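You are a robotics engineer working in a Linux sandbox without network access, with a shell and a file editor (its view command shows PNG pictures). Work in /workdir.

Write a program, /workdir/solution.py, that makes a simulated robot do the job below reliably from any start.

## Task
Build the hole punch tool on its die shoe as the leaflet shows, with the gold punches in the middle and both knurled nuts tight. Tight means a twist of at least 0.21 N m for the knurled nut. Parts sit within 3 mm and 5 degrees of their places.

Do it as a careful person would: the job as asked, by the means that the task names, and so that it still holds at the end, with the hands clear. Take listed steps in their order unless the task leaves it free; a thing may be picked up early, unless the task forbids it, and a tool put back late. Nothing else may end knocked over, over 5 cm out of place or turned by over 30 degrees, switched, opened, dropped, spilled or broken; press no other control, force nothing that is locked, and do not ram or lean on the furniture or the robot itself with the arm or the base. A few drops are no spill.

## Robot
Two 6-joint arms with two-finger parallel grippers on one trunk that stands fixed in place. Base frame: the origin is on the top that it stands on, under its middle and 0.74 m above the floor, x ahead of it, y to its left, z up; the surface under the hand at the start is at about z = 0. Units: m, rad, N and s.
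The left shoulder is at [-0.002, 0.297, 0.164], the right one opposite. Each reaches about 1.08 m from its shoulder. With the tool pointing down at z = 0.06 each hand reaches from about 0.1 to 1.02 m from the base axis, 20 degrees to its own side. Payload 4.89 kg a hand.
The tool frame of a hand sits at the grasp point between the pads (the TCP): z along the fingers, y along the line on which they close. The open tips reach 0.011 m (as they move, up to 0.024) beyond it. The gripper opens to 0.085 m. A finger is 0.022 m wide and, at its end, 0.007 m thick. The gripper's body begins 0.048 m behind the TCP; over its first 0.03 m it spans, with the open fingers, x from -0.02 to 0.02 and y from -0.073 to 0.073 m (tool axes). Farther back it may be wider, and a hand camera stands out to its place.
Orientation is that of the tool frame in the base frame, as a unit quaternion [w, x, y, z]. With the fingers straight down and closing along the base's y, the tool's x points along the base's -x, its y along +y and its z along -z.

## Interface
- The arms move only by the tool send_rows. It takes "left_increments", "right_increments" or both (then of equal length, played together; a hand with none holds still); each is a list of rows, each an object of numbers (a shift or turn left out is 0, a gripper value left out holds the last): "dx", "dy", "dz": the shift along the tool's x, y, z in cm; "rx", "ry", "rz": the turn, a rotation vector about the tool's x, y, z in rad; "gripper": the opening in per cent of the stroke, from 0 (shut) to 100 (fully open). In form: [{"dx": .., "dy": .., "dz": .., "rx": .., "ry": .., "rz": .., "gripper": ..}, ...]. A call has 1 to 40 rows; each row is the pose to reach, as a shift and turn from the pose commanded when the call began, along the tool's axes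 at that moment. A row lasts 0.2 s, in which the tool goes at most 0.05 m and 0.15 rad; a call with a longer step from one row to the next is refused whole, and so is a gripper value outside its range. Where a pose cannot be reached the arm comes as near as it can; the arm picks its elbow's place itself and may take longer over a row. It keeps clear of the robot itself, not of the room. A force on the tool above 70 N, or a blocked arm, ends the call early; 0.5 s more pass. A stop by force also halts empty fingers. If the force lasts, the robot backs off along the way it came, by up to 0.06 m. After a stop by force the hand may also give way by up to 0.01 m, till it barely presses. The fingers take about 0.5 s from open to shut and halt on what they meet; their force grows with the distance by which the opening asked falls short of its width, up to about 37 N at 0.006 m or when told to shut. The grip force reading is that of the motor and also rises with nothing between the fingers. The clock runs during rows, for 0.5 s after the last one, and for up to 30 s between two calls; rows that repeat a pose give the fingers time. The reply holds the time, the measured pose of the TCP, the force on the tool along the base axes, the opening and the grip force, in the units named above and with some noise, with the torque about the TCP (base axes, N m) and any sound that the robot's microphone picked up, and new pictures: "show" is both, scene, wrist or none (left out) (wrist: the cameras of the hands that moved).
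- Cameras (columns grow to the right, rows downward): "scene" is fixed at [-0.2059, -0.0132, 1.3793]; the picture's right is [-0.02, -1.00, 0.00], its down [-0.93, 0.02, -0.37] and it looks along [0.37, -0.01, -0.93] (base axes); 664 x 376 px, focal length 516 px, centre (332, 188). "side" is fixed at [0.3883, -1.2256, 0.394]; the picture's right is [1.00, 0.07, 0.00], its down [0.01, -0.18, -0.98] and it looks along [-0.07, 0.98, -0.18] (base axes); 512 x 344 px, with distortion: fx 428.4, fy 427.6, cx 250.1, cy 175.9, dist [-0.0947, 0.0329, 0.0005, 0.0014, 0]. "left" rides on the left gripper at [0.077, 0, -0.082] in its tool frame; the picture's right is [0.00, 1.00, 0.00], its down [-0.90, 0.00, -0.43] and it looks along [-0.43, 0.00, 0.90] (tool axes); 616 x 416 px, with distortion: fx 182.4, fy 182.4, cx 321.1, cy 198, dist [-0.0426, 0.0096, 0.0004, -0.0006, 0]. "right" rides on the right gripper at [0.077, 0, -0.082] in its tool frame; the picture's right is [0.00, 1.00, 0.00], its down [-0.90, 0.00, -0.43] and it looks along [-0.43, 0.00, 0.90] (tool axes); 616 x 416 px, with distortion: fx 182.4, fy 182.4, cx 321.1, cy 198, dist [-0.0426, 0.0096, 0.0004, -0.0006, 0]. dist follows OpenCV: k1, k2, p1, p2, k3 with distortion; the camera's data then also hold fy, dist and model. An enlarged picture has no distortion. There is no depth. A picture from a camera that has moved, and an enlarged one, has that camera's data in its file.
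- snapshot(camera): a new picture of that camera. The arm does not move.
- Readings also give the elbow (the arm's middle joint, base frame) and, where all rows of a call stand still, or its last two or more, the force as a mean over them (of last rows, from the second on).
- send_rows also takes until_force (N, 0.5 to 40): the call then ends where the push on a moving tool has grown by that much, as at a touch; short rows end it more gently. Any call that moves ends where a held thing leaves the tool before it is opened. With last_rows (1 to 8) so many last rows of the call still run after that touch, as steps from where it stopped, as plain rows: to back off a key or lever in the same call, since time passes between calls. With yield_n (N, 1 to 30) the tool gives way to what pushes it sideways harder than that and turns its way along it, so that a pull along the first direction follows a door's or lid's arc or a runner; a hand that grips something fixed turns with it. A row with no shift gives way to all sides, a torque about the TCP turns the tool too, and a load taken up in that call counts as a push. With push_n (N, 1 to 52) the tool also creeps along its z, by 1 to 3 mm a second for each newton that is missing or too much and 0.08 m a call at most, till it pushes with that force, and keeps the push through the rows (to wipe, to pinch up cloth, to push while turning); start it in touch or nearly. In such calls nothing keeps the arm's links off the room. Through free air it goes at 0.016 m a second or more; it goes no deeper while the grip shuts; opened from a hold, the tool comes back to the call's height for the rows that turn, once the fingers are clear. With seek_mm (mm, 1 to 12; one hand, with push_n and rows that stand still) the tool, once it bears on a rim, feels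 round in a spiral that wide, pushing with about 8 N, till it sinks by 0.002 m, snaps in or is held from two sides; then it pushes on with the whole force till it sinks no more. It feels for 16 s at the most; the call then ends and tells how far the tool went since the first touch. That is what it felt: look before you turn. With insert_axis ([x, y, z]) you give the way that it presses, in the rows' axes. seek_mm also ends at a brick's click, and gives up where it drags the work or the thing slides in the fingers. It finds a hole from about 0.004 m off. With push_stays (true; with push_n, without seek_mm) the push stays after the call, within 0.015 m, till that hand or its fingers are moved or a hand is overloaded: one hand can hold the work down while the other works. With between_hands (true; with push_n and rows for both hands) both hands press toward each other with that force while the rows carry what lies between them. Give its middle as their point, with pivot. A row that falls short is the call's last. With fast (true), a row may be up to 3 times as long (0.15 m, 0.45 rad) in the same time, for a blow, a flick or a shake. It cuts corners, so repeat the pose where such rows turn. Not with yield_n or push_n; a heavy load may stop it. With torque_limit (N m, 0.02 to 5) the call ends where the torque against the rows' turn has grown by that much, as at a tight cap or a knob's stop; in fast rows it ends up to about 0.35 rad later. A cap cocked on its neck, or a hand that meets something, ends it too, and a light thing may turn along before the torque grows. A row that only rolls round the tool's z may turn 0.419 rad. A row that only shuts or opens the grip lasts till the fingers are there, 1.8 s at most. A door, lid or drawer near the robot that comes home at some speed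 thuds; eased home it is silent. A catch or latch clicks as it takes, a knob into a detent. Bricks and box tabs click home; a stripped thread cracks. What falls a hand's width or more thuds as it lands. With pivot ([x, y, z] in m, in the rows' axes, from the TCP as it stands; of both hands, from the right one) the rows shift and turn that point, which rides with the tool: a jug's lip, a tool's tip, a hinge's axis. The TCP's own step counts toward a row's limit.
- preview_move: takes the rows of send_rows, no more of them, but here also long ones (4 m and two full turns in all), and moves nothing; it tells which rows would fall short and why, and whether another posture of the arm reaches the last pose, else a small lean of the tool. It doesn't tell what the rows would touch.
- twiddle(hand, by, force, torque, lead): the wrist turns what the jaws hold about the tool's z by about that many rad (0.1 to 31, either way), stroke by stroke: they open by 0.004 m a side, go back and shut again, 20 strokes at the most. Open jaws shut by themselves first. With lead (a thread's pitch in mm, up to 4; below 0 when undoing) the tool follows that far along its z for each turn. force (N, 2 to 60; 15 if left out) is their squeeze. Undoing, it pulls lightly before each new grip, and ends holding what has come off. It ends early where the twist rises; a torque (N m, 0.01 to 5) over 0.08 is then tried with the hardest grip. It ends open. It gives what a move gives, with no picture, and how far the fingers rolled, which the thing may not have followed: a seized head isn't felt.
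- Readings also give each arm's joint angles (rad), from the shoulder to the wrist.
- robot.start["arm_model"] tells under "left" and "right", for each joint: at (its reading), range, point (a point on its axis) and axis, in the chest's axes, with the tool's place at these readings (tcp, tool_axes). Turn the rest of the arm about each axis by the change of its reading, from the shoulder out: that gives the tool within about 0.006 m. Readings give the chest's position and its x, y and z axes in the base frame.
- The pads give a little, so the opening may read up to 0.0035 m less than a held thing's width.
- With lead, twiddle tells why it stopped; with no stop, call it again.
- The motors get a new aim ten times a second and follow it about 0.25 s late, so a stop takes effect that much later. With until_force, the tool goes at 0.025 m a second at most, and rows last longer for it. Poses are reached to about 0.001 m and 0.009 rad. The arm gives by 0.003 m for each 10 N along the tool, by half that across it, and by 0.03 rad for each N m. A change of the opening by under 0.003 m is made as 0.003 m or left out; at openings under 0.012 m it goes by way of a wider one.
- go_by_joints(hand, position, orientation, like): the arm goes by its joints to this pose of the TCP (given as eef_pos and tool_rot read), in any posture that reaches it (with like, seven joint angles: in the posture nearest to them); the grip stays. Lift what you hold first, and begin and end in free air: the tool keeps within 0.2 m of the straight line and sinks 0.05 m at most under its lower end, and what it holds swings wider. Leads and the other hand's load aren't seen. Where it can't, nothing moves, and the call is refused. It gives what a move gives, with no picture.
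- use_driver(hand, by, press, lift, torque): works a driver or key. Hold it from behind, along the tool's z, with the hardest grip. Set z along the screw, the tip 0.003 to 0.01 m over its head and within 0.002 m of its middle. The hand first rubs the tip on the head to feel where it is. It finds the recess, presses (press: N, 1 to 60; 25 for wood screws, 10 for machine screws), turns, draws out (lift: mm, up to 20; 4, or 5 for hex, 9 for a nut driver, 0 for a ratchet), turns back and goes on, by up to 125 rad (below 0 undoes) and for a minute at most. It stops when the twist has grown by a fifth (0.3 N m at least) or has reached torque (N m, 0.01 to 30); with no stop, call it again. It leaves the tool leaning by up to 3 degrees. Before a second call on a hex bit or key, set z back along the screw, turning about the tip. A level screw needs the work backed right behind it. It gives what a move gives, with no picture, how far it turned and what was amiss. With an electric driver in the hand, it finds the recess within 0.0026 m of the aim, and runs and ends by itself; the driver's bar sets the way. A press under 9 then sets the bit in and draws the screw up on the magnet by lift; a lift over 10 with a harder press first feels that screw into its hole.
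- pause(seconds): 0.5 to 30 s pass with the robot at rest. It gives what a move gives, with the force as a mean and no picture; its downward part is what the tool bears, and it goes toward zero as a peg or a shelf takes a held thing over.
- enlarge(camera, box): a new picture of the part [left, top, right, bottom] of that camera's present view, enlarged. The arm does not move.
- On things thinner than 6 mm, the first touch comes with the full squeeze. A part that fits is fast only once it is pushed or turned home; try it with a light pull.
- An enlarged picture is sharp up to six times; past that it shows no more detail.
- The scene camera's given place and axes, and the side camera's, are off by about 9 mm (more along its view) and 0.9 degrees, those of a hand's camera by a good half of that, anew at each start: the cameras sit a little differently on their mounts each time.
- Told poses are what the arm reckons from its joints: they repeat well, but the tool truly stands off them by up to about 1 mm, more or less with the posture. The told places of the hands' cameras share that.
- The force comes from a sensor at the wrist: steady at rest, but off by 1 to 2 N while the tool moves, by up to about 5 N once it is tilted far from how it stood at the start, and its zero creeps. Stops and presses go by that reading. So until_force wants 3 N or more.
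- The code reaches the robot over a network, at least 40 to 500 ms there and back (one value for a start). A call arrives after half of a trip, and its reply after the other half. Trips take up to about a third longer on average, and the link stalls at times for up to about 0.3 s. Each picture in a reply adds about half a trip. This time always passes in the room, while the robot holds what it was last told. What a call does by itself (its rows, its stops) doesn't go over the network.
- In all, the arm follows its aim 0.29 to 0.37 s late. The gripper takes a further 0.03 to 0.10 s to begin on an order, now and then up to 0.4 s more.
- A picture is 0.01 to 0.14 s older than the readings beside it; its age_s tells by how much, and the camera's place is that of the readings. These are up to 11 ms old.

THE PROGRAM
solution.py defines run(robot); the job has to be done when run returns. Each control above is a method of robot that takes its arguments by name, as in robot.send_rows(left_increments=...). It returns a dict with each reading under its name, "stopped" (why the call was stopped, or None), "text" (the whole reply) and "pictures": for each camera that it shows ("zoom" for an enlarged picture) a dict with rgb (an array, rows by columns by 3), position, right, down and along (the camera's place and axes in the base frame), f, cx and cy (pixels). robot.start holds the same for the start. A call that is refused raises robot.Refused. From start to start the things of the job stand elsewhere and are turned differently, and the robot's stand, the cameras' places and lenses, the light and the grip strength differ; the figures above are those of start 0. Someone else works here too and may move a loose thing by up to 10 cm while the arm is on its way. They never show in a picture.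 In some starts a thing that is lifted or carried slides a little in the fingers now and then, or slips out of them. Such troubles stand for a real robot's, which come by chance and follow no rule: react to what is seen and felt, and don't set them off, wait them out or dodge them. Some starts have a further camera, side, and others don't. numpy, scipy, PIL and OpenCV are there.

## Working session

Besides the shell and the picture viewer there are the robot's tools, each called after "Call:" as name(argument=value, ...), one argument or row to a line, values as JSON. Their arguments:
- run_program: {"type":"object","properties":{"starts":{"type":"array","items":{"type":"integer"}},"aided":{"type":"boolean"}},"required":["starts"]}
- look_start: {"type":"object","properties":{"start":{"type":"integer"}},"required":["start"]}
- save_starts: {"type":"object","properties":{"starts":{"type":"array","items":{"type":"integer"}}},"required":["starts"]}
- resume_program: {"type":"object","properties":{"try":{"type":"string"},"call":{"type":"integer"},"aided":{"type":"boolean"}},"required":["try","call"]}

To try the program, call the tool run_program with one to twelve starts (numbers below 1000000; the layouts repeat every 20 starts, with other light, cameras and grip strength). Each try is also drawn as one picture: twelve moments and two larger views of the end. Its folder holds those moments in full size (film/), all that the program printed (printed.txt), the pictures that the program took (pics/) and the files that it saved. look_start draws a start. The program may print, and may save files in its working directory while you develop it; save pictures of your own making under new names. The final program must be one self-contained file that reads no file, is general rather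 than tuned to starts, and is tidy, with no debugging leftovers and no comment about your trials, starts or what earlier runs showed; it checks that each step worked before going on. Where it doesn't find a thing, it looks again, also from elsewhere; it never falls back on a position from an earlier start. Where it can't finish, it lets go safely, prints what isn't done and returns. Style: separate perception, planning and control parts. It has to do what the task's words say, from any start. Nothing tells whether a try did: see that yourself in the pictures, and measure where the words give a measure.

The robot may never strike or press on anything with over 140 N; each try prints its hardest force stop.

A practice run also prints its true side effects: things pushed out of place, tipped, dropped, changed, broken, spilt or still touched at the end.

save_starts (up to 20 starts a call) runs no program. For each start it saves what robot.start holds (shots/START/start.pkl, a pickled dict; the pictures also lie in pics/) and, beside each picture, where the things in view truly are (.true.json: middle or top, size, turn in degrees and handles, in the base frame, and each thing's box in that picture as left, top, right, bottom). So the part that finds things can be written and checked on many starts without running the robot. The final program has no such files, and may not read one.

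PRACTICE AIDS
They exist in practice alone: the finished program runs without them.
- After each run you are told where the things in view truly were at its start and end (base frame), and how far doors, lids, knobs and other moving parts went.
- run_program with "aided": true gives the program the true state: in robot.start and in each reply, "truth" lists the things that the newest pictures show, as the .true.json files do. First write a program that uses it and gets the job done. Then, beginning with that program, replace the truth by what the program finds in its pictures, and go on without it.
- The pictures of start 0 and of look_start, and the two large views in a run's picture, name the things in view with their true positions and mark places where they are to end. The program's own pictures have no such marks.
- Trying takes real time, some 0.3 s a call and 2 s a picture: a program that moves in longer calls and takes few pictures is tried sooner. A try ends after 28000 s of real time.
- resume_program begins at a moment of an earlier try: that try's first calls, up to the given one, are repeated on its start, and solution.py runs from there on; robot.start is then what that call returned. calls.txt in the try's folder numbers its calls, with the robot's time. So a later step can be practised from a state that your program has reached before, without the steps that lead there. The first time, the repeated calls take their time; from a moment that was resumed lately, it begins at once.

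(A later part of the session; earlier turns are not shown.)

```bash
cd /workdir; cat src/b_perception.py
```

```text
# =============================================================================
# Perception
# =============================================================================

def ramp(value, zero, one):
    return np.clip((value - zero) / (one - zero), 0, 1)


def log_colour(rgb):
    """Per pixel the logarithms of red over green, blue over green and green."""
    red, green, blue = cv2.split(np.log(cv2.GaussianBlur(rgb, (0, 0), 1.0) + 4))
    return np.dstack([red - green, blue - green, green])


def table_colour(rgb):
    return np.median(log_colour(rgb.astype(np.float32)).reshape(-1, 3), axis=0)


def colour_share(tint, colour):
    """How well each pixel has the colour, from 0 to 1; tint is its log_colour less the table's."""
    red, blue, light = cv2.split(tint)
    if colour == "red":
        return ramp(red, 0.35, 0.60)
    if colour == "gold":
        return ramp(blue, -0.35, -0.60)
    if colour == "blue":
        return ramp(blue, 0.42, 0.55) * ramp(red, -0.15, -0.25)
    if colour == "green":
        return ramp(red, -0.18, -0.28) * ramp(red + blue, -0.03, -0.13)
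    if colour == "wood":
        return ramp(red - blue, 0.10, 0.20)
    grey = ramp(blue - red, 0.12, 0.24) * ramp(blue - red, 0.70, 0.55) * ramp(red + blue, -0.10, -0.02)
    zero, one = {"silver": (-0.05, 0.15), "dark": (0.30, 0.10), "black": (-0.10, -0.35)}[colour]
    return grey * ramp(light, zero, one)


def sample(image, pixels):
    pixels = pixels.astype(np.float32)
    return cv2.remap(image, pixels[..., 0], pixels[..., 1], cv2.INTER_LINEAR, borderMode=cv2.BORDER_REPLICATE)


def paint(image, pixels, value):
    """Fills the convex hull of the pixels."""
    hull = cv2.convexHull(np.round(np.clip(pixels, -4000, 4000) * 4).astype(np.int32))
    cv2.fillConvexPoly(image, hull, value, shift=2)


class View:
    """An undistorted picture from a hand camera, with the pose of the hand."""

    def __init__(self, picture, tool, opening, mount, table):
        self.rgb = picture["rgb"].astype(np.float32)
        self.focal, self.centre = picture["f"], np.array([picture["cx"], picture["cy"]])
        self.tool, self.camera = tool, tool @ mount
        self.eye = self.camera[:3, 3]
        self.tint = (log_colour(self.rgb) - table).astype(np.float32)
        self.smooth = cv2.GaussianBlur(self.rgb, (0, 0), 0.8)
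        self.shares = {}
        self.clear = np.zeros(self.rgb.shape[:2], np.float32)
        self.clear[3:-3, 3:-3] = 1
        for finger in finger_boxes(opening):
            self.hide(finger.at(tool).corners(0.0012))

    def share(self, colour):
        if colour not in self.shares:
            self.shares[colour] = colour_share(self.tint, colour).astype(np.float32)
        return self.shares[colour]

    def pixels(self, seen):
        """Pixels of points given in the camera's frame."""
        return seen[..., :2] / np.maximum(seen[..., 2:], 0.01) * self.focal + self.centre

    def project(self, points):
        return self.pixels(apply(inv(self.camera), points))

    def on_plane(self, pixels, z):
        pixels = np.atleast_2d(pixels)
        rays = np.c_[(pixels - self.centre) / self.focal, np.ones(len(pixels))] @ self.camera[:3, :3].T
        return self.eye + rays * (z - self.eye[2]) / np.minimum(rays[:, 2:], -0.05)

    def hide(self, points):
        paint(self.clear, self.project(points), 0)

    def shows(self, points, boxes):
        """Which points are in the picture and not behind one of the boxes."""
        shown = sample(self.clear, self.project(points)[:, None])[:, 0] > 0.99
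        if boxes:
            into, half = inv([box.pose for box in boxes]), np.array([box.half for box in boxes])[:, None] - 0.0007
            eye = (into[:, :3, :3] @ self.eye + into[:, :3, 3])[:, None]
            rays = (points - self.eye) @ into[:, :3, :3].swapaxes(1, 2) + 1e-12
            low, high = (-half - eye) / rays, (half - eye) / rays
            enters, leaves = np.minimum(low, high).max(axis=2), np.maximum(low, high).min(axis=2)
            shown &= ~np.any(np.maximum(enters, 0) < np.minimum(leaves, 1), axis=0)
        return shown


def trace(view, seen_from, loop, spacing=5.0):
    """Points along a closed line of a part, evenly spread in the picture, with their outward normals there."""
    loop = np.vstack([loop, loop[:1]])
    seen = apply(seen_from, loop)
    pixels = view.pixels(seen)
    steps = np.diff(pixels, axis=0)
    lengths = norm(steps, axis=1) + 1e-9
    ends = np.r_[0, np.cumsum(lengths)]
    count = int(np.clip(ends[-1] / spacing, 24, 200))
    along = (np.arange(count) + 0.5) * ends[-1] / count
    piece = np.searchsorted(ends, along) - 1
    part = (along - ends[piece]) / lengths[piece]
    points = loop[piece] + part[:, None] * (loop[piece + 1] - loop[piece])
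    winding = np.sign(np.sum(pixels[:-1, 0] * steps[:, 1] - pixels[:-1, 1] * steps[:, 0]))
    return points, steps[piece, ::-1] * [winding, -winding] / lengths[piece, None]


def coloured_pieces(kind, pose):
    """The convex pieces of a part that show its colour in this pose."""
    if kind.shiny and abs(pose[2, 2]) > 0.8:
        return (kind.top if pose[2, 2] > 0 else kind.bottom)[:1]
    return kind.solids


def model_edges(view, kind, seen_from, fine):
    """Points and normals of the outline of a part's colour or, if fine, of all its edges that face the camera."""
    pieces = kind.solids if fine else coloured_pieces(kind, view.camera @ seen_from)
    outlines = [view.pixels(apply(seen_from, piece)).astype(np.float32) for piece in pieces]
    hulls = [cv2.convexHull(outline, returnPoints=False).ravel() for outline in outlines]
    edges = []
    for index, (piece, hull) in enumerate(zip(pieces, hulls)):
        points, normals = trace(view, seen_from, piece[hull])
        pixels = view.pixels(apply(seen_from, points))
        free = np.ones(len(points), bool)
        for other in set(range(len(hulls))) - {index}:
            shape = outlines[other][hulls[other]]
            free &= [cv2.pointPolygonTest(shape, tuple(map(float, p)), True) < -2 for p in pixels]
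        edges.append((points[free], normals[free]))
    above = inv(seen_from)[2, 3] - kind.height / 2
    if fine and abs(above) > kind.height / 2 + 0.02:
        edges += [trace(view, seen_from, loop) for loop in (kind.top if above > 0 else kind.bottom)]
    return np.vstack([e[0] for e in edges]), np.vstack([e[1] for e in edges])


def find_edges(view, image, pixels, normals, reach, signed):
    """For each pixel the way along its normal to the best edge nearby, and the step in the image there."""
    offsets = np.arange(-np.ceil(2 * reach) - 2, np.ceil(2 * reach) + 2.1, 0.5)
    line = pixels[:, None] + offsets[None, :, None] * normals[:, None]
    across = normals[:, None, ::-1] * [1, -1]
    profile = sum(sample(image, line + k * across) for k in (-1, 0, 1)) / 3
    step = profile[:, :-4] - profile[:, 4:]
    step = np.maximum(step, 0) if signed else norm(step, axis=2)
    step = step * (sample(view.clear, line)[:, 2:-2] > 0.99)
    before, here, after = step[:, :-2], step[:, 1:-1], step[:, 2:]
    offsets = offsets[3:-3]
    merit = np.sqrt(here) * (here >= before) * (here > after) * np.exp(-0.5 * (offsets / reach) ** 2)
    rows, best = np.arange(len(pixels)), merit.argmax(axis=1)
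    a, b, c = before[rows, best], here[rows, best], after[rows, best]
    fine = 0.25 * (a - c) / np.minimum(a - 2 * b + c, -1e-6)
    return offsets[best] + np.clip(fine, -0.5, 0.5), b * (merit[rows, best] > 0)


@dataclass
class Edges:
    """Points of a part, and where a picture has them along their normals."""
    view: View
    points: np.ndarray
    normals: np.ndarray
    found: np.ndarray
    strength: np.ndarray
    blur: float
    slack: float

    @classmethod
    def search(cls, view, kind, seen_from, reach, fine, usable):
        points, normals = model_edges(view, kind, seen_from, fine)
        keep = usable(view, points, view.camera @ seen_from)
        if keep.sum() < 8:
            return None
        points, normals, seen = points[keep], normals[keep], apply(seen_from, points[keep])
        pixels, scale = view.pixels(seen), view.focal / np.median(seen[:, 2])
        image, faint = (view.smooth, 7.0) if fine else (view.share(kind.colour), 0.08)
        way, step = find_edges(view, image, pixels, normals, np.clip(reach * scale, 1, 100), not fine)
        return cls(view, points, normals, pixels + way[:, None] * normals, ramp(step, faint, 3 * faint),
                   max(0.4 * reach * scale, 0.6), max(0.0005 * scale, 1.0))

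    def misses(self, seen_from):
        return np.sum((self.view.pixels(apply(seen_from, self.points)) - self.found) * self.normals, axis=1)


def match(views, kind, seen_from, spread, stages, usable):
    """Fits parameters so that the part's edges fall on those in the pictures.

    seen_from(parameters) gives the part's pose in each camera, and spread how far each parameter may be
    from zero.  A stage is (reach, fine): coarse ones follow the outline of the part's colour, fine ones all
    edges.  usable(view, points, pose) tells which points count.  Returns the parameters and the share of
    those points that the pictures bear out.
    """
    spread = np.array(spread, float)
    values, free = np.zeros(len(spread)), np.flatnonzero(spread)
    prior, nudges = spread[free] ** -2.0, 1e-5 * np.eye(len(spread))[free]
    edges = []

    def misses(trial):
        return np.concatenate([e.misses(pose) / e.blur for e, pose in zip(edges, seen_from(trial)) if e])

    for reach, fine in stages:
        edges = [Edges.search(view, kind, pose, reach, fine, usable) for view, pose in zip(views, seen_from(values))]
        if not any(edges):
            return values, 0.0
        strength = np.concatenate([e.strength for e in edges if e])
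        for _ in range(4):
            miss = misses(values)
            slopes = np.stack([(misses(values + nudge) - miss) / 1e-5 for nudge in nudges], axis=1)
            weighted = slopes.T * (0.1 * strength / (1 + miss ** 2))
            values[free] -= np.linalg.solve(weighted @ slopes + np.diag(prior), weighted @ miss + prior * values[free])
    return values, np.mean(np.concatenate([(abs(e.misses(pose)) < e.slack) & (e.strength > 0)
                                           for e, pose in zip(edges, seen_from(values)) if e]))


COARSE = [(0.006, False), (0.004, False), (0.002, False)]
FINE = [(0.0015, True), (0.0008, True), (0.0005, True), (0.0005, True)]


def colour_inside(views, kind, pose, boxes):
    """How well the pictures have the part's colour just inside its outline, as far as boxes don't hide it.

    A shiny part may mirror its surroundings all over, so less is asked of it.
    """
    shares = []
    for view in views:
        points, normals = model_edges(view, kind, inv(view.camera) @ pose, False)
        points = apply(pose, points)
        inside = view.project(points) - normals * 0.002 * view.focal / norm(pose[:3, 3] - view.eye)
        shares += list(sample(view.share(kind.colour), inside[:, None])[view.shows(points, boxes), 0])
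    return max(np.sum(shares) / max(len(shares), 12), 0.3 if kind.shiny else 0.0)


def refit(views, thing, spread, boxes=(), axes=None, stages=COARSE[1:] + FINE):
    """The thing with its pose refined by a shift and a turn about its middle; boxes may hide some of it.

    spread limits the three shifts and the three turns, along the base's axes or those of the pose axes.
    """
    about = frame(thing.middle, (0, 0, 0) if axes is None else turn_of(axes))
    rest, cameras = inv(about) @ thing.pose, [inv(view.camera) @ about for view in views]

    def seen_from(v):
        moved = frame(v[:3], v[3:]) @ rest
        return [camera @ moved for camera in cameras]

    v, support = match(views, thing.kind, seen_from, spread, stages,
                       lambda view, points, pose: view.shows(apply(pose, points), boxes))
    pose = about @ frame(v[:3], v[3:]) @ rest
    return Thing(thing.kind, pose, support * np.sqrt(colour_inside(views, thing.kind, pose, boxes)))


def refit_flat(view, thing, boxes, stages=COARSE[1:] + FINE):
    """Refines a thing's place on whatever it rests on."""
    spins = not thing.kind.round or np.sin(thing.tilt) > 0.1
    return refit([view], thing, [0.01, 0.01, 0, 0, 0, 0.1 * spins], boxes, stages=stages)


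def in_place(views, thing, boxes):
    """Whether the pictures show the thing where it should be, and no higher."""
    seen = refit(views, thing, [0.0002, 0.0002, 0.005, 0, 0, 0], boxes)
    return seen.quality > 0.4 and norm(seen.middle - thing.middle) < 0.0028


def patches(view, colour, footprint, z, centre, radius, count):
    """The best places on the plane at z where the colour fills a footprint and not its surroundings.

    footprint is a length and a width, or a diameter.  Returns pairs of position and yaw.
    """
    cell = 0.002 if footprint[0] > 0.04 else 0.001
    span = int((footprint[0] * 0.6 + 0.008) / cell)
    steps = np.arange(-span - int(radius / cell), span + int(radius / cell) + 1) * cell
    x, y = np.meshgrid(centre[0] + steps, centre[1] + steps)
    pixels = view.project(np.dstack([x, y, np.full(x.shape, z)]))
    clear = sample(view.clear, pixels)
    share = sample(view.share(colour), pixels) * clear
    u, v = np.meshgrid(*[np.arange(-span, span + 1) * cell] * 2)
    best, best_yaw = np.zeros(x.shape, np.float32), np.zeros(x.shape)
    for yaw in np.radians(np.arange(-180, 0, 6)) if len(footprint) == 2 else [0.0]:
        if len(footprint) == 2:
            outside = np.maximum(abs(u * np.cos(yaw) + v * np.sin(yaw)) - footprint[0] / 2,
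                                 abs(v * np.cos(yaw) - u * np.sin(yaw)) - footprint[1] / 2)
        else:
            outside = np.hypot(u, v) - footprint[0] / 2
        body, ring = (np.float32(m / m.sum()) for m in (outside < 0, (outside > 0.002) & (outside < 0.008)))
        score = cv2.filter2D(share, -1, body - ring, borderType=cv2.BORDER_CONSTANT)
        best_yaw[score > best] = yaw
        best = np.maximum(best, score)
    best[np.hypot(x - centre[0], y - centre[1]) > radius] = 0
    found = []
    while len(found) < count and best.max() > 0.2:
        at = np.unravel_index(best.argmax(), best.shape)
        found.append(((x[at], y[at]), best_yaw[at]))
        best[np.hypot(x - x[at], y - y[at]) < 0.8 * footprint[-1]] = 0
    return found


def find_standing(view, kind, floor, centre, radius, boxes=()):
    """Things of a kind that stand upright with their foot at the height floor, the best first."""
    footprint = kind.size[:1] if kind.round else kind.size[:2]
    z = floor + (kind.boxes[0].pose[2, 3] if kind.round and not kind.shiny else kind.height)
    things = []
    for position, yaw in patches(view, kind.colour, footprint, z, centre, radius, 4 if kind.round else 2):
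        thing = refit_flat(view, Thing(kind, frame([*position, floor], UP * yaw)), boxes, COARSE[kind.round:] + FINE)
        if all(norm(thing.middle - other.middle) > 0.008 for other in things):
            things.append(thing)
    return sorted(things, key=lambda thing: -thing.quality)


@dataclass
class Blob:
    """A patch of one colour in a picture, and the direction in which its middle is seen."""
    view: View
    mask: np.ndarray
    ray: np.ndarray

    def at_height(self, z):
        return self.view.eye + self.ray * (z - self.view.eye[2]) / self.ray[2]


def find_blobs(view, kind, known):
    """Patches that have a part's colour and about its size, the likeliest first.

    known lists the colour and the box of all that is known to be there; it explains the patches it makes.
    """
    free = np.ones(view.clear.shape, np.float32)
    for colour, box in sorted(known, key=lambda entry: entry[1].corners()[:, 2].max()):
        if colour == kind.colour or {colour, kind.colour} == {"dark", "black"}:
            paint(free, view.project(box.corners(0.0015)), 0)
        elif box.pose[2, 2] > 0.99:
            paint(free, view.project(box.corners()[1::2]), 1)
    mask = np.uint8(view.share(kind.colour) * view.clear * free > 0.35)
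    scale = view.focal / view.eye[2]
    for operation, size in ((cv2.MORPH_OPEN, 0.002), (cv2.MORPH_CLOSE, 0.003 if kind.round else 0.02)):
        width = int(size * scale) | 1
        mask = cv2.morphologyEx(mask, operation, cv2.getStructuringElement(cv2.MORPH_ELLIPSE, (width, width)))
    blobs = []
    for shape in cv2.findContours(mask, cv2.RETR_EXTERNAL, cv2.CHAIN_APPROX_NONE)[0]:
        ground = view.on_plane(shape[:, 0].astype(float), 0.01)
        size = cv2.contourArea(ground[:, :2].astype(np.float32)) / (kind.size[1] * max(kind.size))
        if 0.08 < size < 4 and np.all((WORK_AREA[0] < ground[:, :2]) & (ground[:, :2] < WORK_AREA[1])):
            filled = cv2.drawContours(np.zeros_like(mask), [shape], 0, 1, cv2.FILLED)
            middle = view.on_plane(np.argwhere(filled).mean(axis=0)[::-1], 0.0)[0]
            blobs.append((abs(np.log(size / 0.8)), Blob(view, filled, unit(middle - view.eye))))
    return [blob for _, blob in sorted(blobs, key=lambda entry: entry[0])]


def triangulate(blobs):
    """The point nearest to the blobs' rays, and by how much it misses them."""
    across = np.array([np.eye(3) - np.outer(blob.ray, blob.ray) for blob in blobs])
    eyes = np.array([blob.view.eye for blob in blobs])
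    point = np.linalg.lstsq(across.sum(axis=0), np.einsum("nij,nj->i", across, eyes), rcond=None)[0]
    return point, norm(np.einsum("nij,nj->ni", across, point - eyes), axis=1).max()


def same_blobs(sighted, views, kind, known):
    """The blobs in the views that agree best with one sighted before, and with each other."""
    def disagreement(blobs):
        point, miss = triangulate([sighted, *blobs])
        return miss + max(0, abs(point[2] - 0.055) - 0.06) - 0.012 * len(blobs)

    choices = itertools.product(*[find_blobs(view, kind, known)[:4] + [None] for view in views])
    groups = [group for group in ([blob for blob in choice if blob] for choice in choices) if len(group) > 1]
    return min(groups, key=disagreement, default=[])


def attitudes(kind):
    """Turns that cover all the ways in which a part may lie."""
    tilts = np.radians(np.arange(0, 91 if kind.reversible else 181, 30))
    spins = np.radians([0] if kind.round else [0, 45, 90, 135])
    for tilt in tilts:
        level = np.sin(tilt) < 0.1
        yaws = [0] if level and kind.round else np.radians(np.arange(0, 360, 15 if kind.round else 10))
        for yaw, spin in itertools.product(yaws, spins[:1] if level else spins):
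            yield Rotation.from_euler("ZYZ", [yaw, tilt, spin]).as_rotvec()


def overlap(blobs, kind, pose):
    """How well the part's colour in this pose covers the blobs and no more."""
    shares = []
    for blob in blobs:
        theirs = blob.mask[::3, ::3]
        ours = np.zeros(theirs.shape, np.uint8)
        for piece in coloured_pieces(kind, pose):
            paint(ours, blob.view.project(apply(pose, piece)) / 3, 1)
        shares.append(np.count_nonzero(ours & theirs) / max(np.count_nonzero(ours | theirs), 1))
    return np.mean(shares)


def height_above(thing, boxes):
    """How far a thing is above the table and the level boxes under it; below zero if it would be sunk in."""
    points = thing.points
    floor = np.zeros(len(points))
    for box in boxes:
        top = box.corners()[:, 2].max()
        if box.pose[2, 2] > 0.99 and top < thing.middle[2]:
            over = np.all(abs(apply(inv(box.pose), points)[:, :2]) < box.half[:2] - 0.0015, axis=1)
            floor[over] = np.maximum(floor[over], top)
    return np.min(points[:, 2] - floor)


def buried(thing, boxes):
    """Whether the middle of the piece to grip would lie inside one of the larger boxes."""
    return any(box.half[:2].min() > 0.012 and np.all(abs(apply(inv(box.pose), thing.grip_point)) < box.half)
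               for box in boxes)


def settled(thing, boxes):
    """The thing with the small errors of tilt and height taken out that its resting on a level face rules out."""
    kind, pose = thing.kind, thing.pose
    level = turned_about(pose, thing.grip_point, turn_between(pose[:3, 2], UP * np.sign(pose[2, 2])))
    if abs(Thing(kind, level).points - thing.points)[:, 2].max() < 0.0016:
        pose = level
    if kind.reversible and pose[2, 2] < 0:
        pose = kind.turned_over(pose)
    height = height_above(Thing(kind, pose), boxes)
    return Thing(kind, raised(pose, -height if abs(height) < 0.003 else 0), thing.quality)


def solve_pose(blobs, views, kind, boxes):
    """The part that makes these blobs, however it lies."""
    point = triangulate(blobs)[0]
    guesses = []
    for turn in attitudes(kind):
        pose = frame(turn=turn)
        pieces = coloured_pieces(kind, pose)
        middle = np.average([(p.min(axis=0) + p.max(axis=0)) / 2 for p in pieces], axis=0,
                            weights=[np.prod(np.sort(np.ptp(p, axis=0))[1:]) for p in pieces])
        pose = shifted(pose, point - apply(pose, middle))
        guesses.append(Thing(kind, pose, overlap(blobs, kind, pose)))
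    guesses.sort(key=lambda guess: -guess.quality)
    resting = [guess for tilt, count in ((0, 1), (np.pi / 2, 6), (np.pi, 1))
               for guess in [guess for guess in guesses if abs(guess.tilt - tilt) < 0.1][:count]]
    things = [refit(views, guess, [0.01] * 3 + [0.3, 0.3, 0.3], boxes, stages=COARSE + FINE[:1] + FINE)
              for guess in dict.fromkeys(guesses[:10] + resting)]
    for thing in things:
        shown = np.mean([view.shows(apply(thing.pose, kind.solids[0]), boxes) for view in views])
        possible = ramp(height_above(thing, boxes), -0.008, -0.0015) * (not buried(thing, boxes))
        thing.quality *= possible * ramp(shown, 0.2, 0.45)
    return settled(max(things, key=lambda thing: thing.quality * overlap(blobs, kind, thing.pose) ** 0.5), boxes)


def far_paper(view):
    """Where the rays to the outlines of the white patches at the far edge of a picture meet the table."""
    rows, columns = np.indices(view.clear.shape)
    ground = view.on_plane(np.c_[columns.ravel(), rows.ravel()], 0.0).reshape(*rows.shape, 3)
    paper = (view.share("silver") > 0.5) & (abs(ground[..., 1]) < 0.52) & (view.clear > 0)
    paper = cv2.morphologyEx(paper.astype(np.uint8), cv2.MORPH_CLOSE, np.ones((3, 3)))
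    shapes = [shape[:, 0] for shape in cv2.findContours(paper, cv2.RETR_EXTERNAL, cv2.CHAIN_APPROX_SIMPLE)[0]]
    return [ground[shape[:, 1], shape[:, 0], :2] for shape in shapes
            if shape[:, 1].max() > rows.max() - 6 and cv2.contourArea(shape) > 40]


def find_leaflet(views):
    """The box of the leaflet in a list, or an empty list."""
    outlines = [outline for view in views for outline in far_paper(view)]
    if not outlines:
        return []
    hull = cv2.approxPolyDP(cv2.convexHull(np.vstack(outlines).astype(np.float32), clockwise=True), 0.008, True)[:, 0]
    corners = np.c_[hull, np.zeros(len(hull))]
    near = [(a, b) for a, b in zip(corners, np.roll(corners, -1, axis=0)) if b[1] - a[1] > 1.3 * abs(b[0] - a[0])]
    return [leaflet_box(max(near, key=lambda side: side[1][1] - side[0][1]))] if near else []


def shoe_top_edges(view, points, pose):
    """Leaves out the foot, which lies in shadow, and the lugs."""
    return (points[:, 2] > 0.018) & (abs(points[:, 1]) > 0.017) & view.shows(apply(pose, points), ())


def calibrate(views, mount, shoe, mount_known=False):
    """Finds how the camera sits on the hand, and the shoe, from pictures of the shoe's top edges."""
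    def poses(v):
        return mount @ frame(v[3:6], v[6:]), shoe @ frame([*v[:2], 0], UP * v[2])

    def seen_from(v):
        camera, body = poses(v)
        return [inv(view.tool @ camera) @ body for view in views]

    if mount_known:
        spread, stages = [0.002, 0.002, 0.01] + [0] * 6, COARSE[2:] + FINE
    else:
        spread, stages = [0.02, 0.02, 0.1] + [0.01] * 3 + [0.02] * 3, [(0.008, False)] + COARSE + FINE
    values, support = match(views, SHOE, seen_from, spread, stages, shoe_top_edges)
    return *poses(values), support
```

```bash
cd /workdir; cat src/c_planning.py
```

```text
# =============================================================================
# Planning
# =============================================================================

LEANS = (0.0, 0.2, -0.2, 0.35, -0.35, 0.5, -0.5, 0.65, -0.65, 0.8, -0.8, 0.95)
MOST_TILT = 1.0
WRIST_ROOM = 0.275
HOVER = 0.06
CARRY_Z = 0.16


def gap(ours, theirs):
    """A lower bound of the distance between two sets of boxes; below zero where they overlap."""
    if not ours or not theirs:
        return np.inf
    a, b = np.array([box.pose for box in ours])[:, None], np.array([box.pose for box in theirs])[None]
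    half_a, half_b = np.array([box.half for box in ours])[:, None], np.array([box.half for box in theirs])[None]
    a, b = np.broadcast_arrays(a, b)
    axes_a, axes_b = a[..., :3, :3].swapaxes(2, 3), b[..., :3, :3].swapaxes(2, 3)
    crossed = np.cross(axes_a[:, :, :, None], axes_b[:, :, None]).reshape(*a.shape[:2], 9, 3)
    axes = np.concatenate([axes_a, axes_b, crossed], axis=2)
    apart = (abs(axes @ (b - a)[..., :3, 3:]) - abs(axes @ a[..., :3, :3]) @ half_a[..., None]
             - abs(axes @ b[..., :3, :3]) @ half_b[..., None])[..., 0]
    lengths = norm(axes, axis=3)
    return np.where(lengths > 1e-3, apart / np.maximum(lengths, 1e-3), -np.inf).max(axis=2).min()


def swept(boxes, poses):
    return [box.at(pose) for pose in poses for box in boxes]


def between(start, goal, step, turn):
    """Tool poses from just after start to goal; the yaw never passes the far side, where the wrist's stop is."""
    angles = tool_angles(start)
    way, swing = goal[:3, 3] - start[:3, 3], tool_angles(goal) - angles
    count = int(max(1, np.ceil(norm(way) / step), np.ceil(norm(swing) / turn)))
    return [tool_pose(start[:3, 3] + way * k / count, *(angles + swing * k / count)) for k in range(1, count + 1)]


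def at_height(pose, z):
    return raised(pose, z - pose[2, 3])


def through(start, waypoints, step, turn):
    poses = [start]
    for waypoint in waypoints:
        poses += between(poses[-1], waypoint, step, turn)
    return poses[1:]


@dataclass(eq=False)
class Seat:
    """A place on the shoe: the height of the part's foot there, and the height at which it first meets its guide."""
    label: str
    kind: Kind
    x: float
    z: float
    entry: float

    def thing(self, shoe):
        return Thing(self.kind, shoe @ frame((self.x, 0, self.z)))

    def holds(self, thing, shoe):
        """Whether the thing is on this seat; a nut also counts while it is only on its stud."""
        offset = inv(self.thing(shoe).pose) @ thing.pose
        highest = self.entry - self.z + 0.002 if self.kind is NUT else 0.0025
        return (thing.kind is self.kind and norm(offset[:2, 3]) < 0.0028 and -0.004 < offset[2, 3] < highest
                and thing.tilt < 0.05 and (self.kind.round or abs(np.sin(yaw_of(offset))) < 0.04))


def assembly_order():
    def pair(kind, x, z, entry):
        return [Seat(f"{side} {kind.name}", kind, way * x, z, entry) for side, way in (("right", 1), ("left", -1))]

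    return [Seat(DIE.name, DIE, 0, 0.020, DOWEL_TOP), *pair(SPRING, POST_X, 0.020, STUD_TOP),
            Seat(GUIDE.name, GUIDE, 0, 0.050, STUD_TOP), *pair(GOLD_PUNCH, GOLD_X, 0.036, 0.062),
            *pair(BLACK_PUNCH, BLACK_X, 0.036, 0.062), Seat(HEAD.name, HEAD, 0, POST_TOP, STUD_TOP),
            *pair(NUT, POST_X, 0.086, STUD_TOP)]


@dataclass
class Grasp:
    """The tool's pose on a part, the part's pose in the tool's frame, and the finger openings on and round it."""
    kind: Kind
    tool: np.ndarray
    held: np.ndarray
    width: float
    opening: float

    @property
    def tilt(self):
        """How far the tool leans when the part is upright."""
        return angle_between(self.held[:3, 2], -UP)

    def tool_for(self, place):
        return place @ inv(self.held)

    def turned_to(self, place, yaw, step=1e-9):
        """The place, turned about the vertical by whole steps, so that the tool's yaw is nearest to this one."""
        spin = step * np.round((yaw - tool_angles(self.tool_for(place))[0]) / step)
        return turned_about(place, Thing(self.kind, place).middle, UP * spin)


@dataclass
class Move:
    """A part's way from a grasp to a place, which is on a seat or else on the table."""
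    grasp: Grasp
    place: np.ndarray
    seat: Seat = None


def pinches(thing):
    """The ways to close the fingers on a part: the point between them, their direction and the width there."""
    kind, (along, across, axis) = thing.kind, thing.pose[:3, :3].T
    middle = apply(thing.pose, UP * (kind.grip_z + kind.height) / 2) if thing.tilt < 0.1 else thing.grip_point
    if kind.round:
        level = unit(np.cross(UP, axis)) if np.sin(thing.tilt) > 0.05 else unit(np.cross(axis, [1.0, 0, 0]))
        ways = [(middle, apply(frame(turn=axis * spin), level), kind.size[1]) for spin in np.arange(12) * np.pi / 12]
        if not kind.slender:
            ways.append((thing.middle, axis, kind.height))
        elif thing.tilt > 1:
            shank = thing.pose[:3, 3] + axis * 0.007
            ways += [(shank, way, 2 * kind.boxes[1].half[0]) for _, way, _ in ways[::3]]
    else:
        ways = [(middle + along * aside * kind.size[0], across, kind.size[1]) for aside in (0, 0.15, -0.15)]
        if abs(across[2]) >= 0.6:
            ways.append((middle + np.sign(across[2]) * across * (kind.size[1] / 2 - 0.004), axis, kind.height))
    steepest = 0.6 if kind.round else 0.8
    return [(point, sign * way, width) for point, way, width in ways for sign in (1, -1) if abs(way[2]) < steepest]


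def grasp_pose(point, way, width, lean, depth):
    """The tool with its fingers closing along way, and the lowest corner of their tips at a depth under the point."""
    down = unit(way[2] * way - UP)
    pose = frame(point)
    pose[:3, :3] = np.c_[np.cross(way, down), way, down]
    aside = 0.008 * np.clip(lean / 0.8, -1, 1)
    bite = (depth - (0.011 - abs(aside)) * abs(np.sin(lean))) / np.cos(lean)
    return pose @ frame(turn=(0, lean, 0)) @ frame((aside, 0, bite - tip_reach(width)))


def first(items, count):
    return itertools.islice(items, count)


class Planner:
    """Plans for one arm among obstacles.

    reaches(poses) tells whether the arm can come down to these poses in turn; failed lists the tool's poses
    in grasps that came to nothing.
    """

    def __init__(self, base, obstacles, reaches, failed=()):
        self.base, self.obstacles, self.reaches, self.failed = base, obstacles + ROOM, reaches, failed
        self.side = np.sign(base[1])
        self.yaws = -self.side * np.radians([90, 45, 135, 0, -45, -90])
        self.spots = {}

    def strain(self, tool):
        """How awkward a pose is for the arm; 10 or more if it is out of its range."""
        yaw, lean, roll = tool_angles(tool)
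        cramped = max(0, WRIST_ROOM - norm(apply(tool, (0, 0, -0.25))[:2] - self.base[:2]))
        beyond = not -1.9 < -self.side * yaw < 2.7
        return 4 * abs(lean) + 8 * abs(roll) + 0.2 * abs(yaw + self.side * np.pi / 2) + 100 * cramped + 10 * beyond

    def clear(self, body, tool, margin):
        """Whether the body, which rides with the tool, and the arm keep clear on the way down to a pose."""
        poses = [raised(tool, height) for height in (0, HOVER / 3, HOVER, max(0, CARRY_Z - tool[2, 3]))]
        return (self.strain(tool) < 10 and gap(swept(body, poses[:3]), self.obstacles) > margin
                and gap(arm_boxes(self.base, poses[0]) + arm_boxes(self.base, poses[3]), self.obstacles) > 0)

    def way(self, start, goal, body):
        """Waypoints that go straight up or down, across at a height that is clear, and up or down to the goal."""
        low, high = sorted((start[2, 3], goal[2, 3]))
        best, best_room = None, -np.inf
        for z in sorted(np.arange(high, low - 0.005, -0.01).tolist() + np.arange(high + 0.01, 0.35, 0.01).tolist(),
                        key=lambda z: abs(z - high)):
            way = [at_height(start, z), at_height(goal, z), goal]
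            links = [box for pose in through(start, way, 0.03, 0.2) for box in arm_boxes(self.base, pose)]
            room = min(gap(swept(body, way[:1] + between(way[0], way[1], 0.02, 0.15)), self.obstacles) - 0.011,
                       gap(links, self.obstacles))
            if room > 0:
                return way
            if room > best_room + 0.002:
                best, best_room = way, room
        return best

    def grasps(self, thing, tilt=0.0, within=np.pi):
        """The grasps that are clear and in reach, the best first, of those whose tilt is near enough to this one."""
        kind, options = thing.kind, []
        floor = thing.points[:, 2].min() + (kind.grip_z if thing.tilt < 0.1 else 0.002)
        for key, ((point, way, width), lean) in enumerate(itertools.product(pinches(thing), LEANS)):
            deepest = min(point[2] - floor, 0.009 if kind.round or abs(thing.pose[2, 2]) < 0.6 else 0.005)
            for shallow in (0, 0.003):
                tool = grasp_pose(point, way, width, lean, deepest - shallow)
                held = inv(tool) @ thing.pose
                held = kind.turned_over(held) if kind.reversible and held[2, 2] > 0 else held
                if abs(angle_between(held[:3, 2], -UP) - tilt) < within:
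                    cost = self.strain(tool) + 600 * shallow + 40 * norm(point - thing.grip_point)
                    cost += 2 * sum(abs(tool - other).max() < 0.3 and norm(tool[:3, 3] - other[:3, 3]) < 0.012
                                    for other in self.failed)
                    options += [(cost + tight, key, Grasp(kind, tool, held, width, min(width + spare, STROKE)))
                                for spare, tight in ((0.024, 0), (0.012, 0.3), (0.006, 1.4))]
        taken = set()
        for _, key, grasp in sorted(options, key=lambda option: option[0]):
            body = gripper_boxes(grasp.opening) + finger_boxes(grasp.width)
            if key not in taken and self.clear(body, grasp.tool, 0.0012):
                taken.add(key)
                if self.reaches([grasp.tool]):
                    yield grasp

    def releases(self, grasp, places):
        """Those of the places at which the fingers have room to let go."""
        body = gripper_boxes(grasp.width + 0.004) + finger_boxes(grasp.width)
        return (place for place in places if self.clear(body, grasp.tool_for(place), -0.0005))

    def seat_places(self, grasp, seat, shoe):
        """Places on the seat; a round part that a leaning tool can't bring quite home falls the rest of the way."""
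        kind, home = grasp.kind, seat.thing(shoe).pose
        shorts = (0, 0.006, 0.012) if kind.round and grasp.tilt > 0.4 else (0,)
        yaws, step = (self.yaws, 1e-9) if kind.round else (self.yaws[::5], np.pi)
        return self.releases(grasp, (grasp.turned_to(raised(home, short), yaw, step)
                                     for short in shorts for yaw in yaws))

    def free_spots(self, kind):
        """A few places on the table with room round them, those that suit the arm first."""
        if kind not in self.spots:
            reach, found = 0.03 + max(kind.size) / 2, []
            room = Box.between((-reach, -reach, 0.002), (reach, reach, 0.15))
            spots = [np.array([x, y, 0]) for x in np.arange(0.16, 0.5, 0.02) for y in np.arange(-0.44, 0.45, 0.02)]
            for spot in sorted(spots, key=lambda spot: norm(spot - [0.33, self.side * 0.15, 0])):
                if (len(found) < 6 and all(norm(spot - other) > 0.07 for other in found)
                        and gap([room.at(frame(spot))], self.obstacles) > 0):
                    found.append(spot)
            self.spots[kind] = found
        return self.spots[kind]

    def table_places(self, grasp, tilt):
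        """Places where the part rests on the table at this tilt, or just above them where the fingers are in the way."""
        kind, to_wrist = grasp.kind, -grasp.held[2, :3]
        sides = [1, 1, 0] if kind.round else [0, 1, 0] if grasp.width == kind.height else [1, 0, 0]
        up = np.cos(tilt) * UP + np.sin(tilt) * unit(to_wrist * sides)
        if norm(up) < 0.9 or angle_between(up, to_wrist) > MOST_TILT:
            return iter(())
        pose = tool_pose((0, 0, 0)) @ grasp.held
        thing = Thing(kind, frame(turn=turn_between(pose[:3, :3] @ up, UP)) @ pose).on_table
        tips = np.vstack([box.at(grasp.tool_for(thing.pose)).corners() for box in finger_boxes(grasp.width)])
        foot = np.r_[thing.middle[:2], max(-0.010, min(0, tips[:, 2].min() - 0.0005))]
        return self.releases(grasp, (grasp.turned_to(shifted(thing.pose, spot - foot), yaw)
                                     for spot in self.free_spots(kind) for yaw in self.yaws))

    def table_moves(self, thing, tilt):
        for grasp in first(self.grasps(thing, tilt, MOST_TILT), 12):
            for place in first(self.table_places(grasp, tilt), 12):
                if self.reaches([grasp.tool, grasp.tool_for(place)]):
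                    yield Move(grasp, place)

    def progress(self, thing, seat, shoe):
        """A move onto the seat or, failing that, one that leaves the part more nearly upright on the table."""
        for grasp in first(self.grasps(thing, 0, 0.02 if thing.kind is NUT else MOST_TILT), 24):
            for place in first(self.seat_places(grasp, seat, shoe), 3):
                if self.reaches([grasp.tool, grasp.tool_for(place)]):
                    return Move(grasp, place, seat)
        better = [tilt for tilt in thing.kind.rests if tilt < thing.tilt - 0.15]
        return next((move for tilt in better for move in self.table_moves(thing, tilt)), None)

    def move(self, thing, seat, shoe):
        """The next move with a part: one that makes progress, or else one to a place from which it can."""
        tilts = sorted(thing.kind.rests, key=lambda tilt: abs(tilt - thing.tilt))[:2]
        detours = (move for tilt in tilts for move in first(self.table_moves(thing, tilt), 24)
                   if self.progress(Thing(thing.kind, move.place).on_table, seat, shoe))
        return self.progress(thing, seat, shoe) or next(detours, None)

    def pusher(self, thing, heading, length):
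        """The tool's poses before and after its shut fingers have pushed a part this far, or None."""
        way = apply(frame(turn=UP * heading), (1, 0, 0))
        tips = thing.middle - way * (np.max((thing.middle - thing.points) @ way) + 0.016)
        tips[2] = thing.points[:, 2].min() + 0.003
        yaws = (heading + np.arange(4) * np.pi / 2 + np.pi) % (2 * np.pi) - np.pi
        for aside in (0, 0.006, -0.006, 0.011, -0.011):
            tools = [tool_pose(tips + aside * np.cross(UP, way) + UP * 0.011 * abs(np.sin(lean)), yaw, lean)
                     @ frame(-UP * tip_reach(0)) for yaw, lean in itertools.product(yaws, (0, 0.35, -0.35))]
            for tool in sorted(tools, key=self.strain):
                path = [shifted(tool, way * step) for step in np.linspace(0, length + 0.005, 7)]
                if all(self.clear(gripper_boxes(0), pose, 0.001) for pose in path) and self.reaches(path[::6]):
                    return path[::6]
        return None

    def shove(self, thing, seat, shoe):
        """The start and the end of a push that takes a part out of a tight spot, or None."""
        lengthwise = thing.pose[:3, 2 if thing.kind.round else 0]
        beside = [box for box in self.obstacles if box.corners()[:, 2].max() > thing.points[:, 2].min() + 0.003]
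        nearest = min(beside, key=lambda box: gap(thing.boxes, [box]))
        headings = np.r_[np.arctan2(lengthwise[1], lengthwise[0]) + np.radians([0, 180, 90, 270, 45, 135, 225, 315]),
                         yaw_of(nearest.pose) + np.radians([0, 180, 90, 270])]
        tight = min(0, gap(thing.boxes, [nearest])) - 0.002
        for length, heading in itertools.product((0.03, 0.06, 0.09, 0.12), headings):
            shifts = np.linspace(0, length, 13)[:, None] * [np.cos(heading), np.sin(heading), 0]
            if gap(swept(thing.boxes, [frame(shift) for shift in shifts]), beside) > tight:
                push = self.pusher(thing, heading, length)
                if push and self.move(Thing(thing.kind, shifted(thing.pose, shifts[-1])), seat, shoe):
                    return push
        return None

    def put_aside(self, grasp):
        """A place on the table for a part that is in the hand."""
        places = (place for tilt in grasp.kind.rests for place in self.table_places(grasp, tilt))
        return next((place for place in places if self.reaches([grasp.tool_for(place)])), None)

    def can_look_from(self, tool):
        return self.strain(tool) < 2 and self.clear(gripper_boxes(STROKE), tool, 0.015) and self.reaches([tool])

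    def viewpoints(self, point, mount):
        """Up to three tool poses from which the camera sees the point from different sides."""
        found = []
        for bearing in np.radians([0, 120, 240, 60, 180, 300]):
            eye = np.array([point[0] + 0.10 * np.cos(bearing), point[1] + 0.10 * np.sin(bearing), 0.25])
            for yaw in self.yaws:
                tool = tool_pose((0, 0, 0), yaw)
                tool = shifted(tool, eye - (tool @ mount)[:3, 3])
                x, y, z = apply(inv(tool @ mount), [*point[:2], 0.02])
                if len(found) < 3 and -0.65 < y / z < 0.1 and abs(x / z) < 0.8 and self.can_look_from(tool):
                    found.append(tool)
                    break
        return found
```

```bash
cd /workdir; sed -n 1,300p src/d_control.py
```

```text
# =============================================================================
# Control
# =============================================================================

GOOD_FIT = 0.5
STEPS_PER_SEAT = 12

# The torque asked in each round of twisting; a weak grip slips on the nut before it reaches the higher ones.
NUT_TORQUES = (0.30, 0.30, 0.30, 0.28, 0.26, 0.26, 0.25, 0.24, 0.235, 0.235)


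class Setback(Exception):
    """A step did not work this time."""


class DeadEnd(Exception):
    """The job can't be finished."""


def told_pose(reading, hand):
    w, x, y, z = reading[hand + "_tool_rot"]
    return frame(reading[hand + "_eef_pos"], Rotation.from_quat([x, y, z, w]).as_rotvec())


def told_camera(picture):
    axes = np.c_[picture["right"], picture["down"], picture["along"]]
    return frame(picture["position"], Rotation.from_matrix(axes).as_rotvec())


class Arm:
    """One arm with its gripper and camera.  Each arm measures the shoe itself, as its readings are a little off."""

    def __init__(self, robot, hand):
        self.robot, self.hand, self.reading = robot, hand, robot.start
        self.base = np.add(robot.start["chest position"], robot.start["arm_model"][hand]["point"][0])
        self.side = np.sign(self.base[1])
        self.home = tool_pose((0.33, self.side * 0.26, 0.34))
        self.lens = robot.start["pictures"][hand]
        self.aim = self.pose
        self.told_mount = self.mount = inv(self.pose) @ told_camera(self.lens)
        self.table = self.shoe = self.grasp = None

    @property
    def pose(self):
        return told_pose(self.reading, self.hand)

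    @property
    def width(self):
        return self.reading[self.hand + "_width"]

    @property
    def force(self):
        return np.array(self.reading[self.hand + "_contact_force"])

    @property
    def body(self):
        """The boxes of the gripper and of what it holds, in the tool's frame."""
        return gripper_boxes(self.width) + (Thing(self.grasp.kind, self.grasp.held).boxes if self.grasp else [])

    @property
    def room(self):
        """The boxes that the other arm has to keep out of."""
        boxes = swept(self.body, [self.aim]) + arm_boxes(self.base, self.aim)
        return [Box(box.pose, box.half + 0.02) for box in boxes]

    def rows(self, poses, opening=None):
        rows = []
        for pose in poses:
            step = inv(self.aim) @ pose
            row = dict(zip(("dx", "dy", "dz", "rx", "ry", "rz"), np.r_[step[:3, 3] * 100, turn_of(step)].tolist()))
            if opening is not None:
                row["gripper"] = float(np.clip(100 * opening / STROKE, 0, 100))
            rows.append(row)
        return {self.hand + "_increments": rows}

    def take(self, reading, aim=None):
        """Keeps a reply and the commanded pose, which is never far from that of a free arm; returns the stop."""
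        self.reading = reading
        self.aim = pose = self.pose
        if aim is not None and not reading["stopped"]:
            self.aim = frame(turn=np.clip(turn_of(aim @ inv(pose)), -0.007, 0.007)) @ pose
            self.aim[:3, 3] = pose[:3, 3] + np.clip(aim[:3, 3] - pose[:3, 3], -0.0006, 0.0006)
        if self.grasp and self.width < self.grasp.width - 0.007:
            self.grasp = None
            raise Setback("it slipped out of the fingers")
        return reading["stopped"]

    def send(self, poses, opening=None, **options):
        """Moves through the poses; returns why it was stopped, or None."""
        for index in range(0, len(poses), 40):
            batch = poses[index:index + 40]
            stopped = self.take(self.robot.send_rows(**self.rows(batch, opening), **options), batch[-1])
            if stopped:
                return stopped
        return None

    def move(self, *waypoints, opening=None, step=0.035):
        poses = through(self.aim, waypoints, step, 0.13)
        if self.send(poses + poses[-1:], opening) or norm(self.pose[:3, 3] - poses[-1][:3, 3]) > 0.004:
            raise Setback(f"the {self.hand} arm did not get to where it was sent")

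    def rise(self, height, step=0.02):
        self.move(raised(self.aim, height), step=step)

    def unwind(self):
        """Goes home by the joints, for when the robot's own body bars the straight way."""
        x, y, z, w = Rotation.from_matrix(self.home[:3, :3]).as_quat().tolist()
        with suppress(self.robot.Refused):
            self.take(self.robot.go_by_joints(hand=self.hand, position=self.home[:3, 3].tolist(),
                                              orientation=[w, x, y, z], like=self.robot.start[self.hand + "_joint angles"]))

    def settle(self, goal):
        """Moves to the goal as closely as the arm can; a long move alone ends a little off."""
        for _ in range(4):
            if abs(self.pose - goal)[:3, 3].max() < 0.0006 and abs(turn_of(self.pose @ inv(goal))).max() < 0.006:
                return
            self.move(goal, step=0.01)

    def feel(self, goal, force, step=0.002):
        """Moves slowly till the push has grown by force; returns whether it touched."""
        return bool(self.send(between(self.aim, goal, step, 0.03), until_force=force))

    def seek(self):
        """Feels round till the held part sinks into its hole or onto its stud; returns whether it did."""
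        down = self.aim[:3, :3].T @ -UP
        reading = self.robot.send_rows(**self.rows([self.aim] * 3), push_n=8, seek_mm=4, insert_axis=down.tolist())
        return "sank and bears" in (self.take(reading) or "")

    def twist(self, depth, torque):
        """Screws the nut between the fingers down by about this depth; returns whether the torque was reached."""
        self.grasp = None
        angle = float(np.clip(2 * np.pi * depth / THREAD_PITCH, 4, 31))
        stopped = self.take(self.robot.twiddle(hand=self.hand, by=angle, torque=torque, lead=THREAD_PITCH * 1000))
        return "torque asked" in (stopped or "")

    def grip(self, opening):
        self.grasp = None
        self.send([self.aim] * 3, opening)

    def reaches(self, goals):
        """Whether the arm can come down to each of these poses in turn."""
        poses = [self.aim]
        for goal in goals:
            high = max(poses[-1][2, 3], goal[2, 3] + HOVER)
            poses += between(at_height(poses[-1], high), at_height(goal, high), 0.3, 0.8) + [goal]
        try:
            return "fall short" not in self.robot.preview_move(**self.rows(poses[1:]))["text"]
        except self.robot.Refused:
            return False

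    def look(self, points=None):
        """A picture of the points, as large as it can be, or else of all that lies before the fingers."""
        lens = self.lens
        size = np.array(lens["rgb"].shape[1::-1], float)
        if points is None:
            low, high = size * [0.22, 0], size * [0.82, 0.6]
        else:
            seen = apply(inv(self.pose @ self.mount), points)
            pixels = seen[:, :2] / np.maximum(seen[:, 2:], 0.02) * lens["f"] + [lens["cx"], lens["cy"]]
            span = size * np.clip(np.max((np.ptp(pixels, axis=0) + 16) / size), 1 / 5, 1)
            low = np.clip((pixels.min(0) + pixels.max(0) - span) / 2, 0, size - span)
            high = low + span
        picture = self.robot.enlarge(camera=self.hand, box=[int(v) for v in (*low, *high)])["pictures"]["zoom"]
        tool = told_camera(picture) @ inv(self.told_mount)
        tool[:3, 3] = self.pose[:3, 3]
        if self.table is None:
            self.table = table_colour(picture["rgb"])
        return View(picture, tool, self.width, self.mount, self.table)


class Bench:
    """What is known of the table: the loose things, the seats that are filled, and the leaflet."""

    def __init__(self):
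        self.open, self.filled, self.loose = assembly_order(), [], []
        self.leaflet = []

    def fill(self, seat):
        self.open.remove(seat)
        self.filled.append(seat)

    def missing(self, kind):
        """How many things of this kind have yet to be found."""
        needed = 1 if kind in CONTENTS else sum(seat.kind is kind for seat in self.open)
        return needed - sum(thing.kind is kind for thing in self.loose)

    def known(self, arm, but=None):
        """The colour and the box of each piece on the table."""
        paper = [("silver", box) for box in self.leaflet]
        if arm.shoe is None:
            return paper
        things = [Thing(SHOE, arm.shoe)] + [seat.thing(arm.shoe) for seat in self.filled] + self.loose
        return ([(thing.kind.colour, box) for thing in things if thing is not but for box in thing.boxes]
                + [("silver", box) for box in shoe_fittings(arm.shoe)] + paper)

    def boxes(self, arm, but=None):
        return [box for _, box in self.known(arm, but)]


class Job:
    """Takes the parts to their seats in order, and looks for them again after any setback."""

    def __init__(self, robot):
        self.arms = [Arm(robot, "left"), Arm(robot, "right")]
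        self.bench = Bench()
        self.failed = []

    # ---- getting about

    def planner(self, arm, but=None):
        other = next(other for other in self.arms if other is not arm)
        return Planner(arm.base, self.bench.boxes(arm, but) + other.room, arm.reaches, self.failed)

    def travel(self, goal, opening=None):
        arm = self.arm
        body = arm.body + ([] if opening is None else gripper_boxes(opening))
        arm.move(*self.planner(arm).way(arm.aim, goal, body), opening=opening)

    def park(self):
        if norm(self.arm.pose - self.arm.home) > 0.03:
            self.travel(self.arm.home)

    def use(self, arm):
        """Makes this the working arm; the other one waits out of the way."""
        if arm is not self.arm:
            self.park()
            self.arm = arm
        return arm

    def arms_for(self, point):
        return sorted(self.arms, key=lambda arm: -arm.side * point[1])

    # ---- finding things

    def overlook(self, tool):
        """A wide picture of the table, without the leaflet and the robot."""
        self.travel(tool, STROKE)
        view = self.arm.look()
        for box in [TRUNK, *self.bench.leaflet]:
            view.hide(box.corners(0.002))
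        for arm in self.arms:
            view.hide(np.vstack([circle(0.085, z, *arm.base[:2]) for z in (0, 0.12)]))
        return view

    def lookouts(self, arm):
        """Tool poses from which the arm's camera overlooks the table, its own side first."""
        yield arm.home
        for x, y, z, yaw in ((0.33, 0.12, 0.32, 90), (0.46, 0.34, 0.36, 0), (0.24, 0.10, 0.34, -70), (0.44, 0.36, 0.36, 110)):
            tool = tool_pose((x, arm.side * y, z), -arm.side * np.radians(yaw))
            if self.planner(arm).can_look_from(tool):
                yield tool

    def measure_shoe(self, arm):
        """Finds the shoe and, from pictures of it, how the camera sits on the hand."""
        for lookout in self.lookouts(arm):
            for shoe in find_standing(self.overlook(lookout), SHOE, 0, WORK_AREA.mean(axis=0), 0.36)[:1]:
                views = []
                for yaw, aside, height in ((0, 0, 0.30), (1, 0.06, 0.32), (1, 0.06, 0.225), (0, 0, 0.225), (-1, -0.06, 0.225)):
                    tool = tool_pose((0, 0, 0), -arm.side * yaw * np.pi / 2)
                    eye = shoe.pose[:3, 3] + [0, arm.side * aside, height]
                    self.travel(shifted(tool, eye - (tool @ arm.mount)[:3, 3]))
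                    views.append(arm.look(shoe.surroundings(0.012)))
                mount, pose, support = calibrate(views, arm.told_mount, shoe.pose)
                if support > 0.7:
                    arm.mount, arm.shoe = mount, pose
                    self.travel(tool_pose(pose[:3, 3] + UP * 0.13, -arm.side * np.pi / 2))
                    arm.shoe = calibrate([arm.look(shoe.surroundings(0.005))], mount, pose, mount_known=True)[1]
                    return
        raise DeadEnd("the die shoe was not found")

    def take_stock(self, doubtful=None):
        """Finds what stands on the working arm's side as it was laid out.

        A part of the doubtful kind may have fallen, so it counts only where it was seen before.
        """
        arm, bench = self.arm, self.bench
        view = self.overlook(arm.home)
        before, bench.loose = bench.loose, [thing for thing in bench.loose if arm.side * thing.middle[1] < 0]

        def adopt(things):
            for thing in things:
                seen = [old for old in before if old.kind is thing.kind and norm(old.middle - thing.middle) < 0.004]
                if (thing.quality > GOOD_FIT and bench.missing(thing.kind) > 0 and arm.side * thing.middle[1] > -0.03
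                        and not set(seen) & set(bench.loose) and (seen or thing.kind is not doubtful)):
                    bench.loose.append(thing)

        for kind in (*CONTENTS, DIE, GUIDE, HEAD):
            if bench.missing(kind) > 0:
                adopt(find_standing(view, kind, 0, (0.33, arm.side * 0.22), 0.34, bench.boxes(arm)))
        for holder in [thing for thing in bench.loose if thing.kind in CONTENTS and thing not in before]:
            close = arm.look(holder.surroundings(0.02))
            for kind, floor in CONTENTS[holder.kind].items():
                adopt(find_standing(close, kind, floor, holder.middle, 0.07, bench.boxes(arm)))

    def look_round(self, point, room):
        """Pictures from several sides of the room round a point."""
        views = []
        for tool in self.planner(self.arm).viewpoints(point, self.arm.mount):
            self.travel(tool, STROKE)
```

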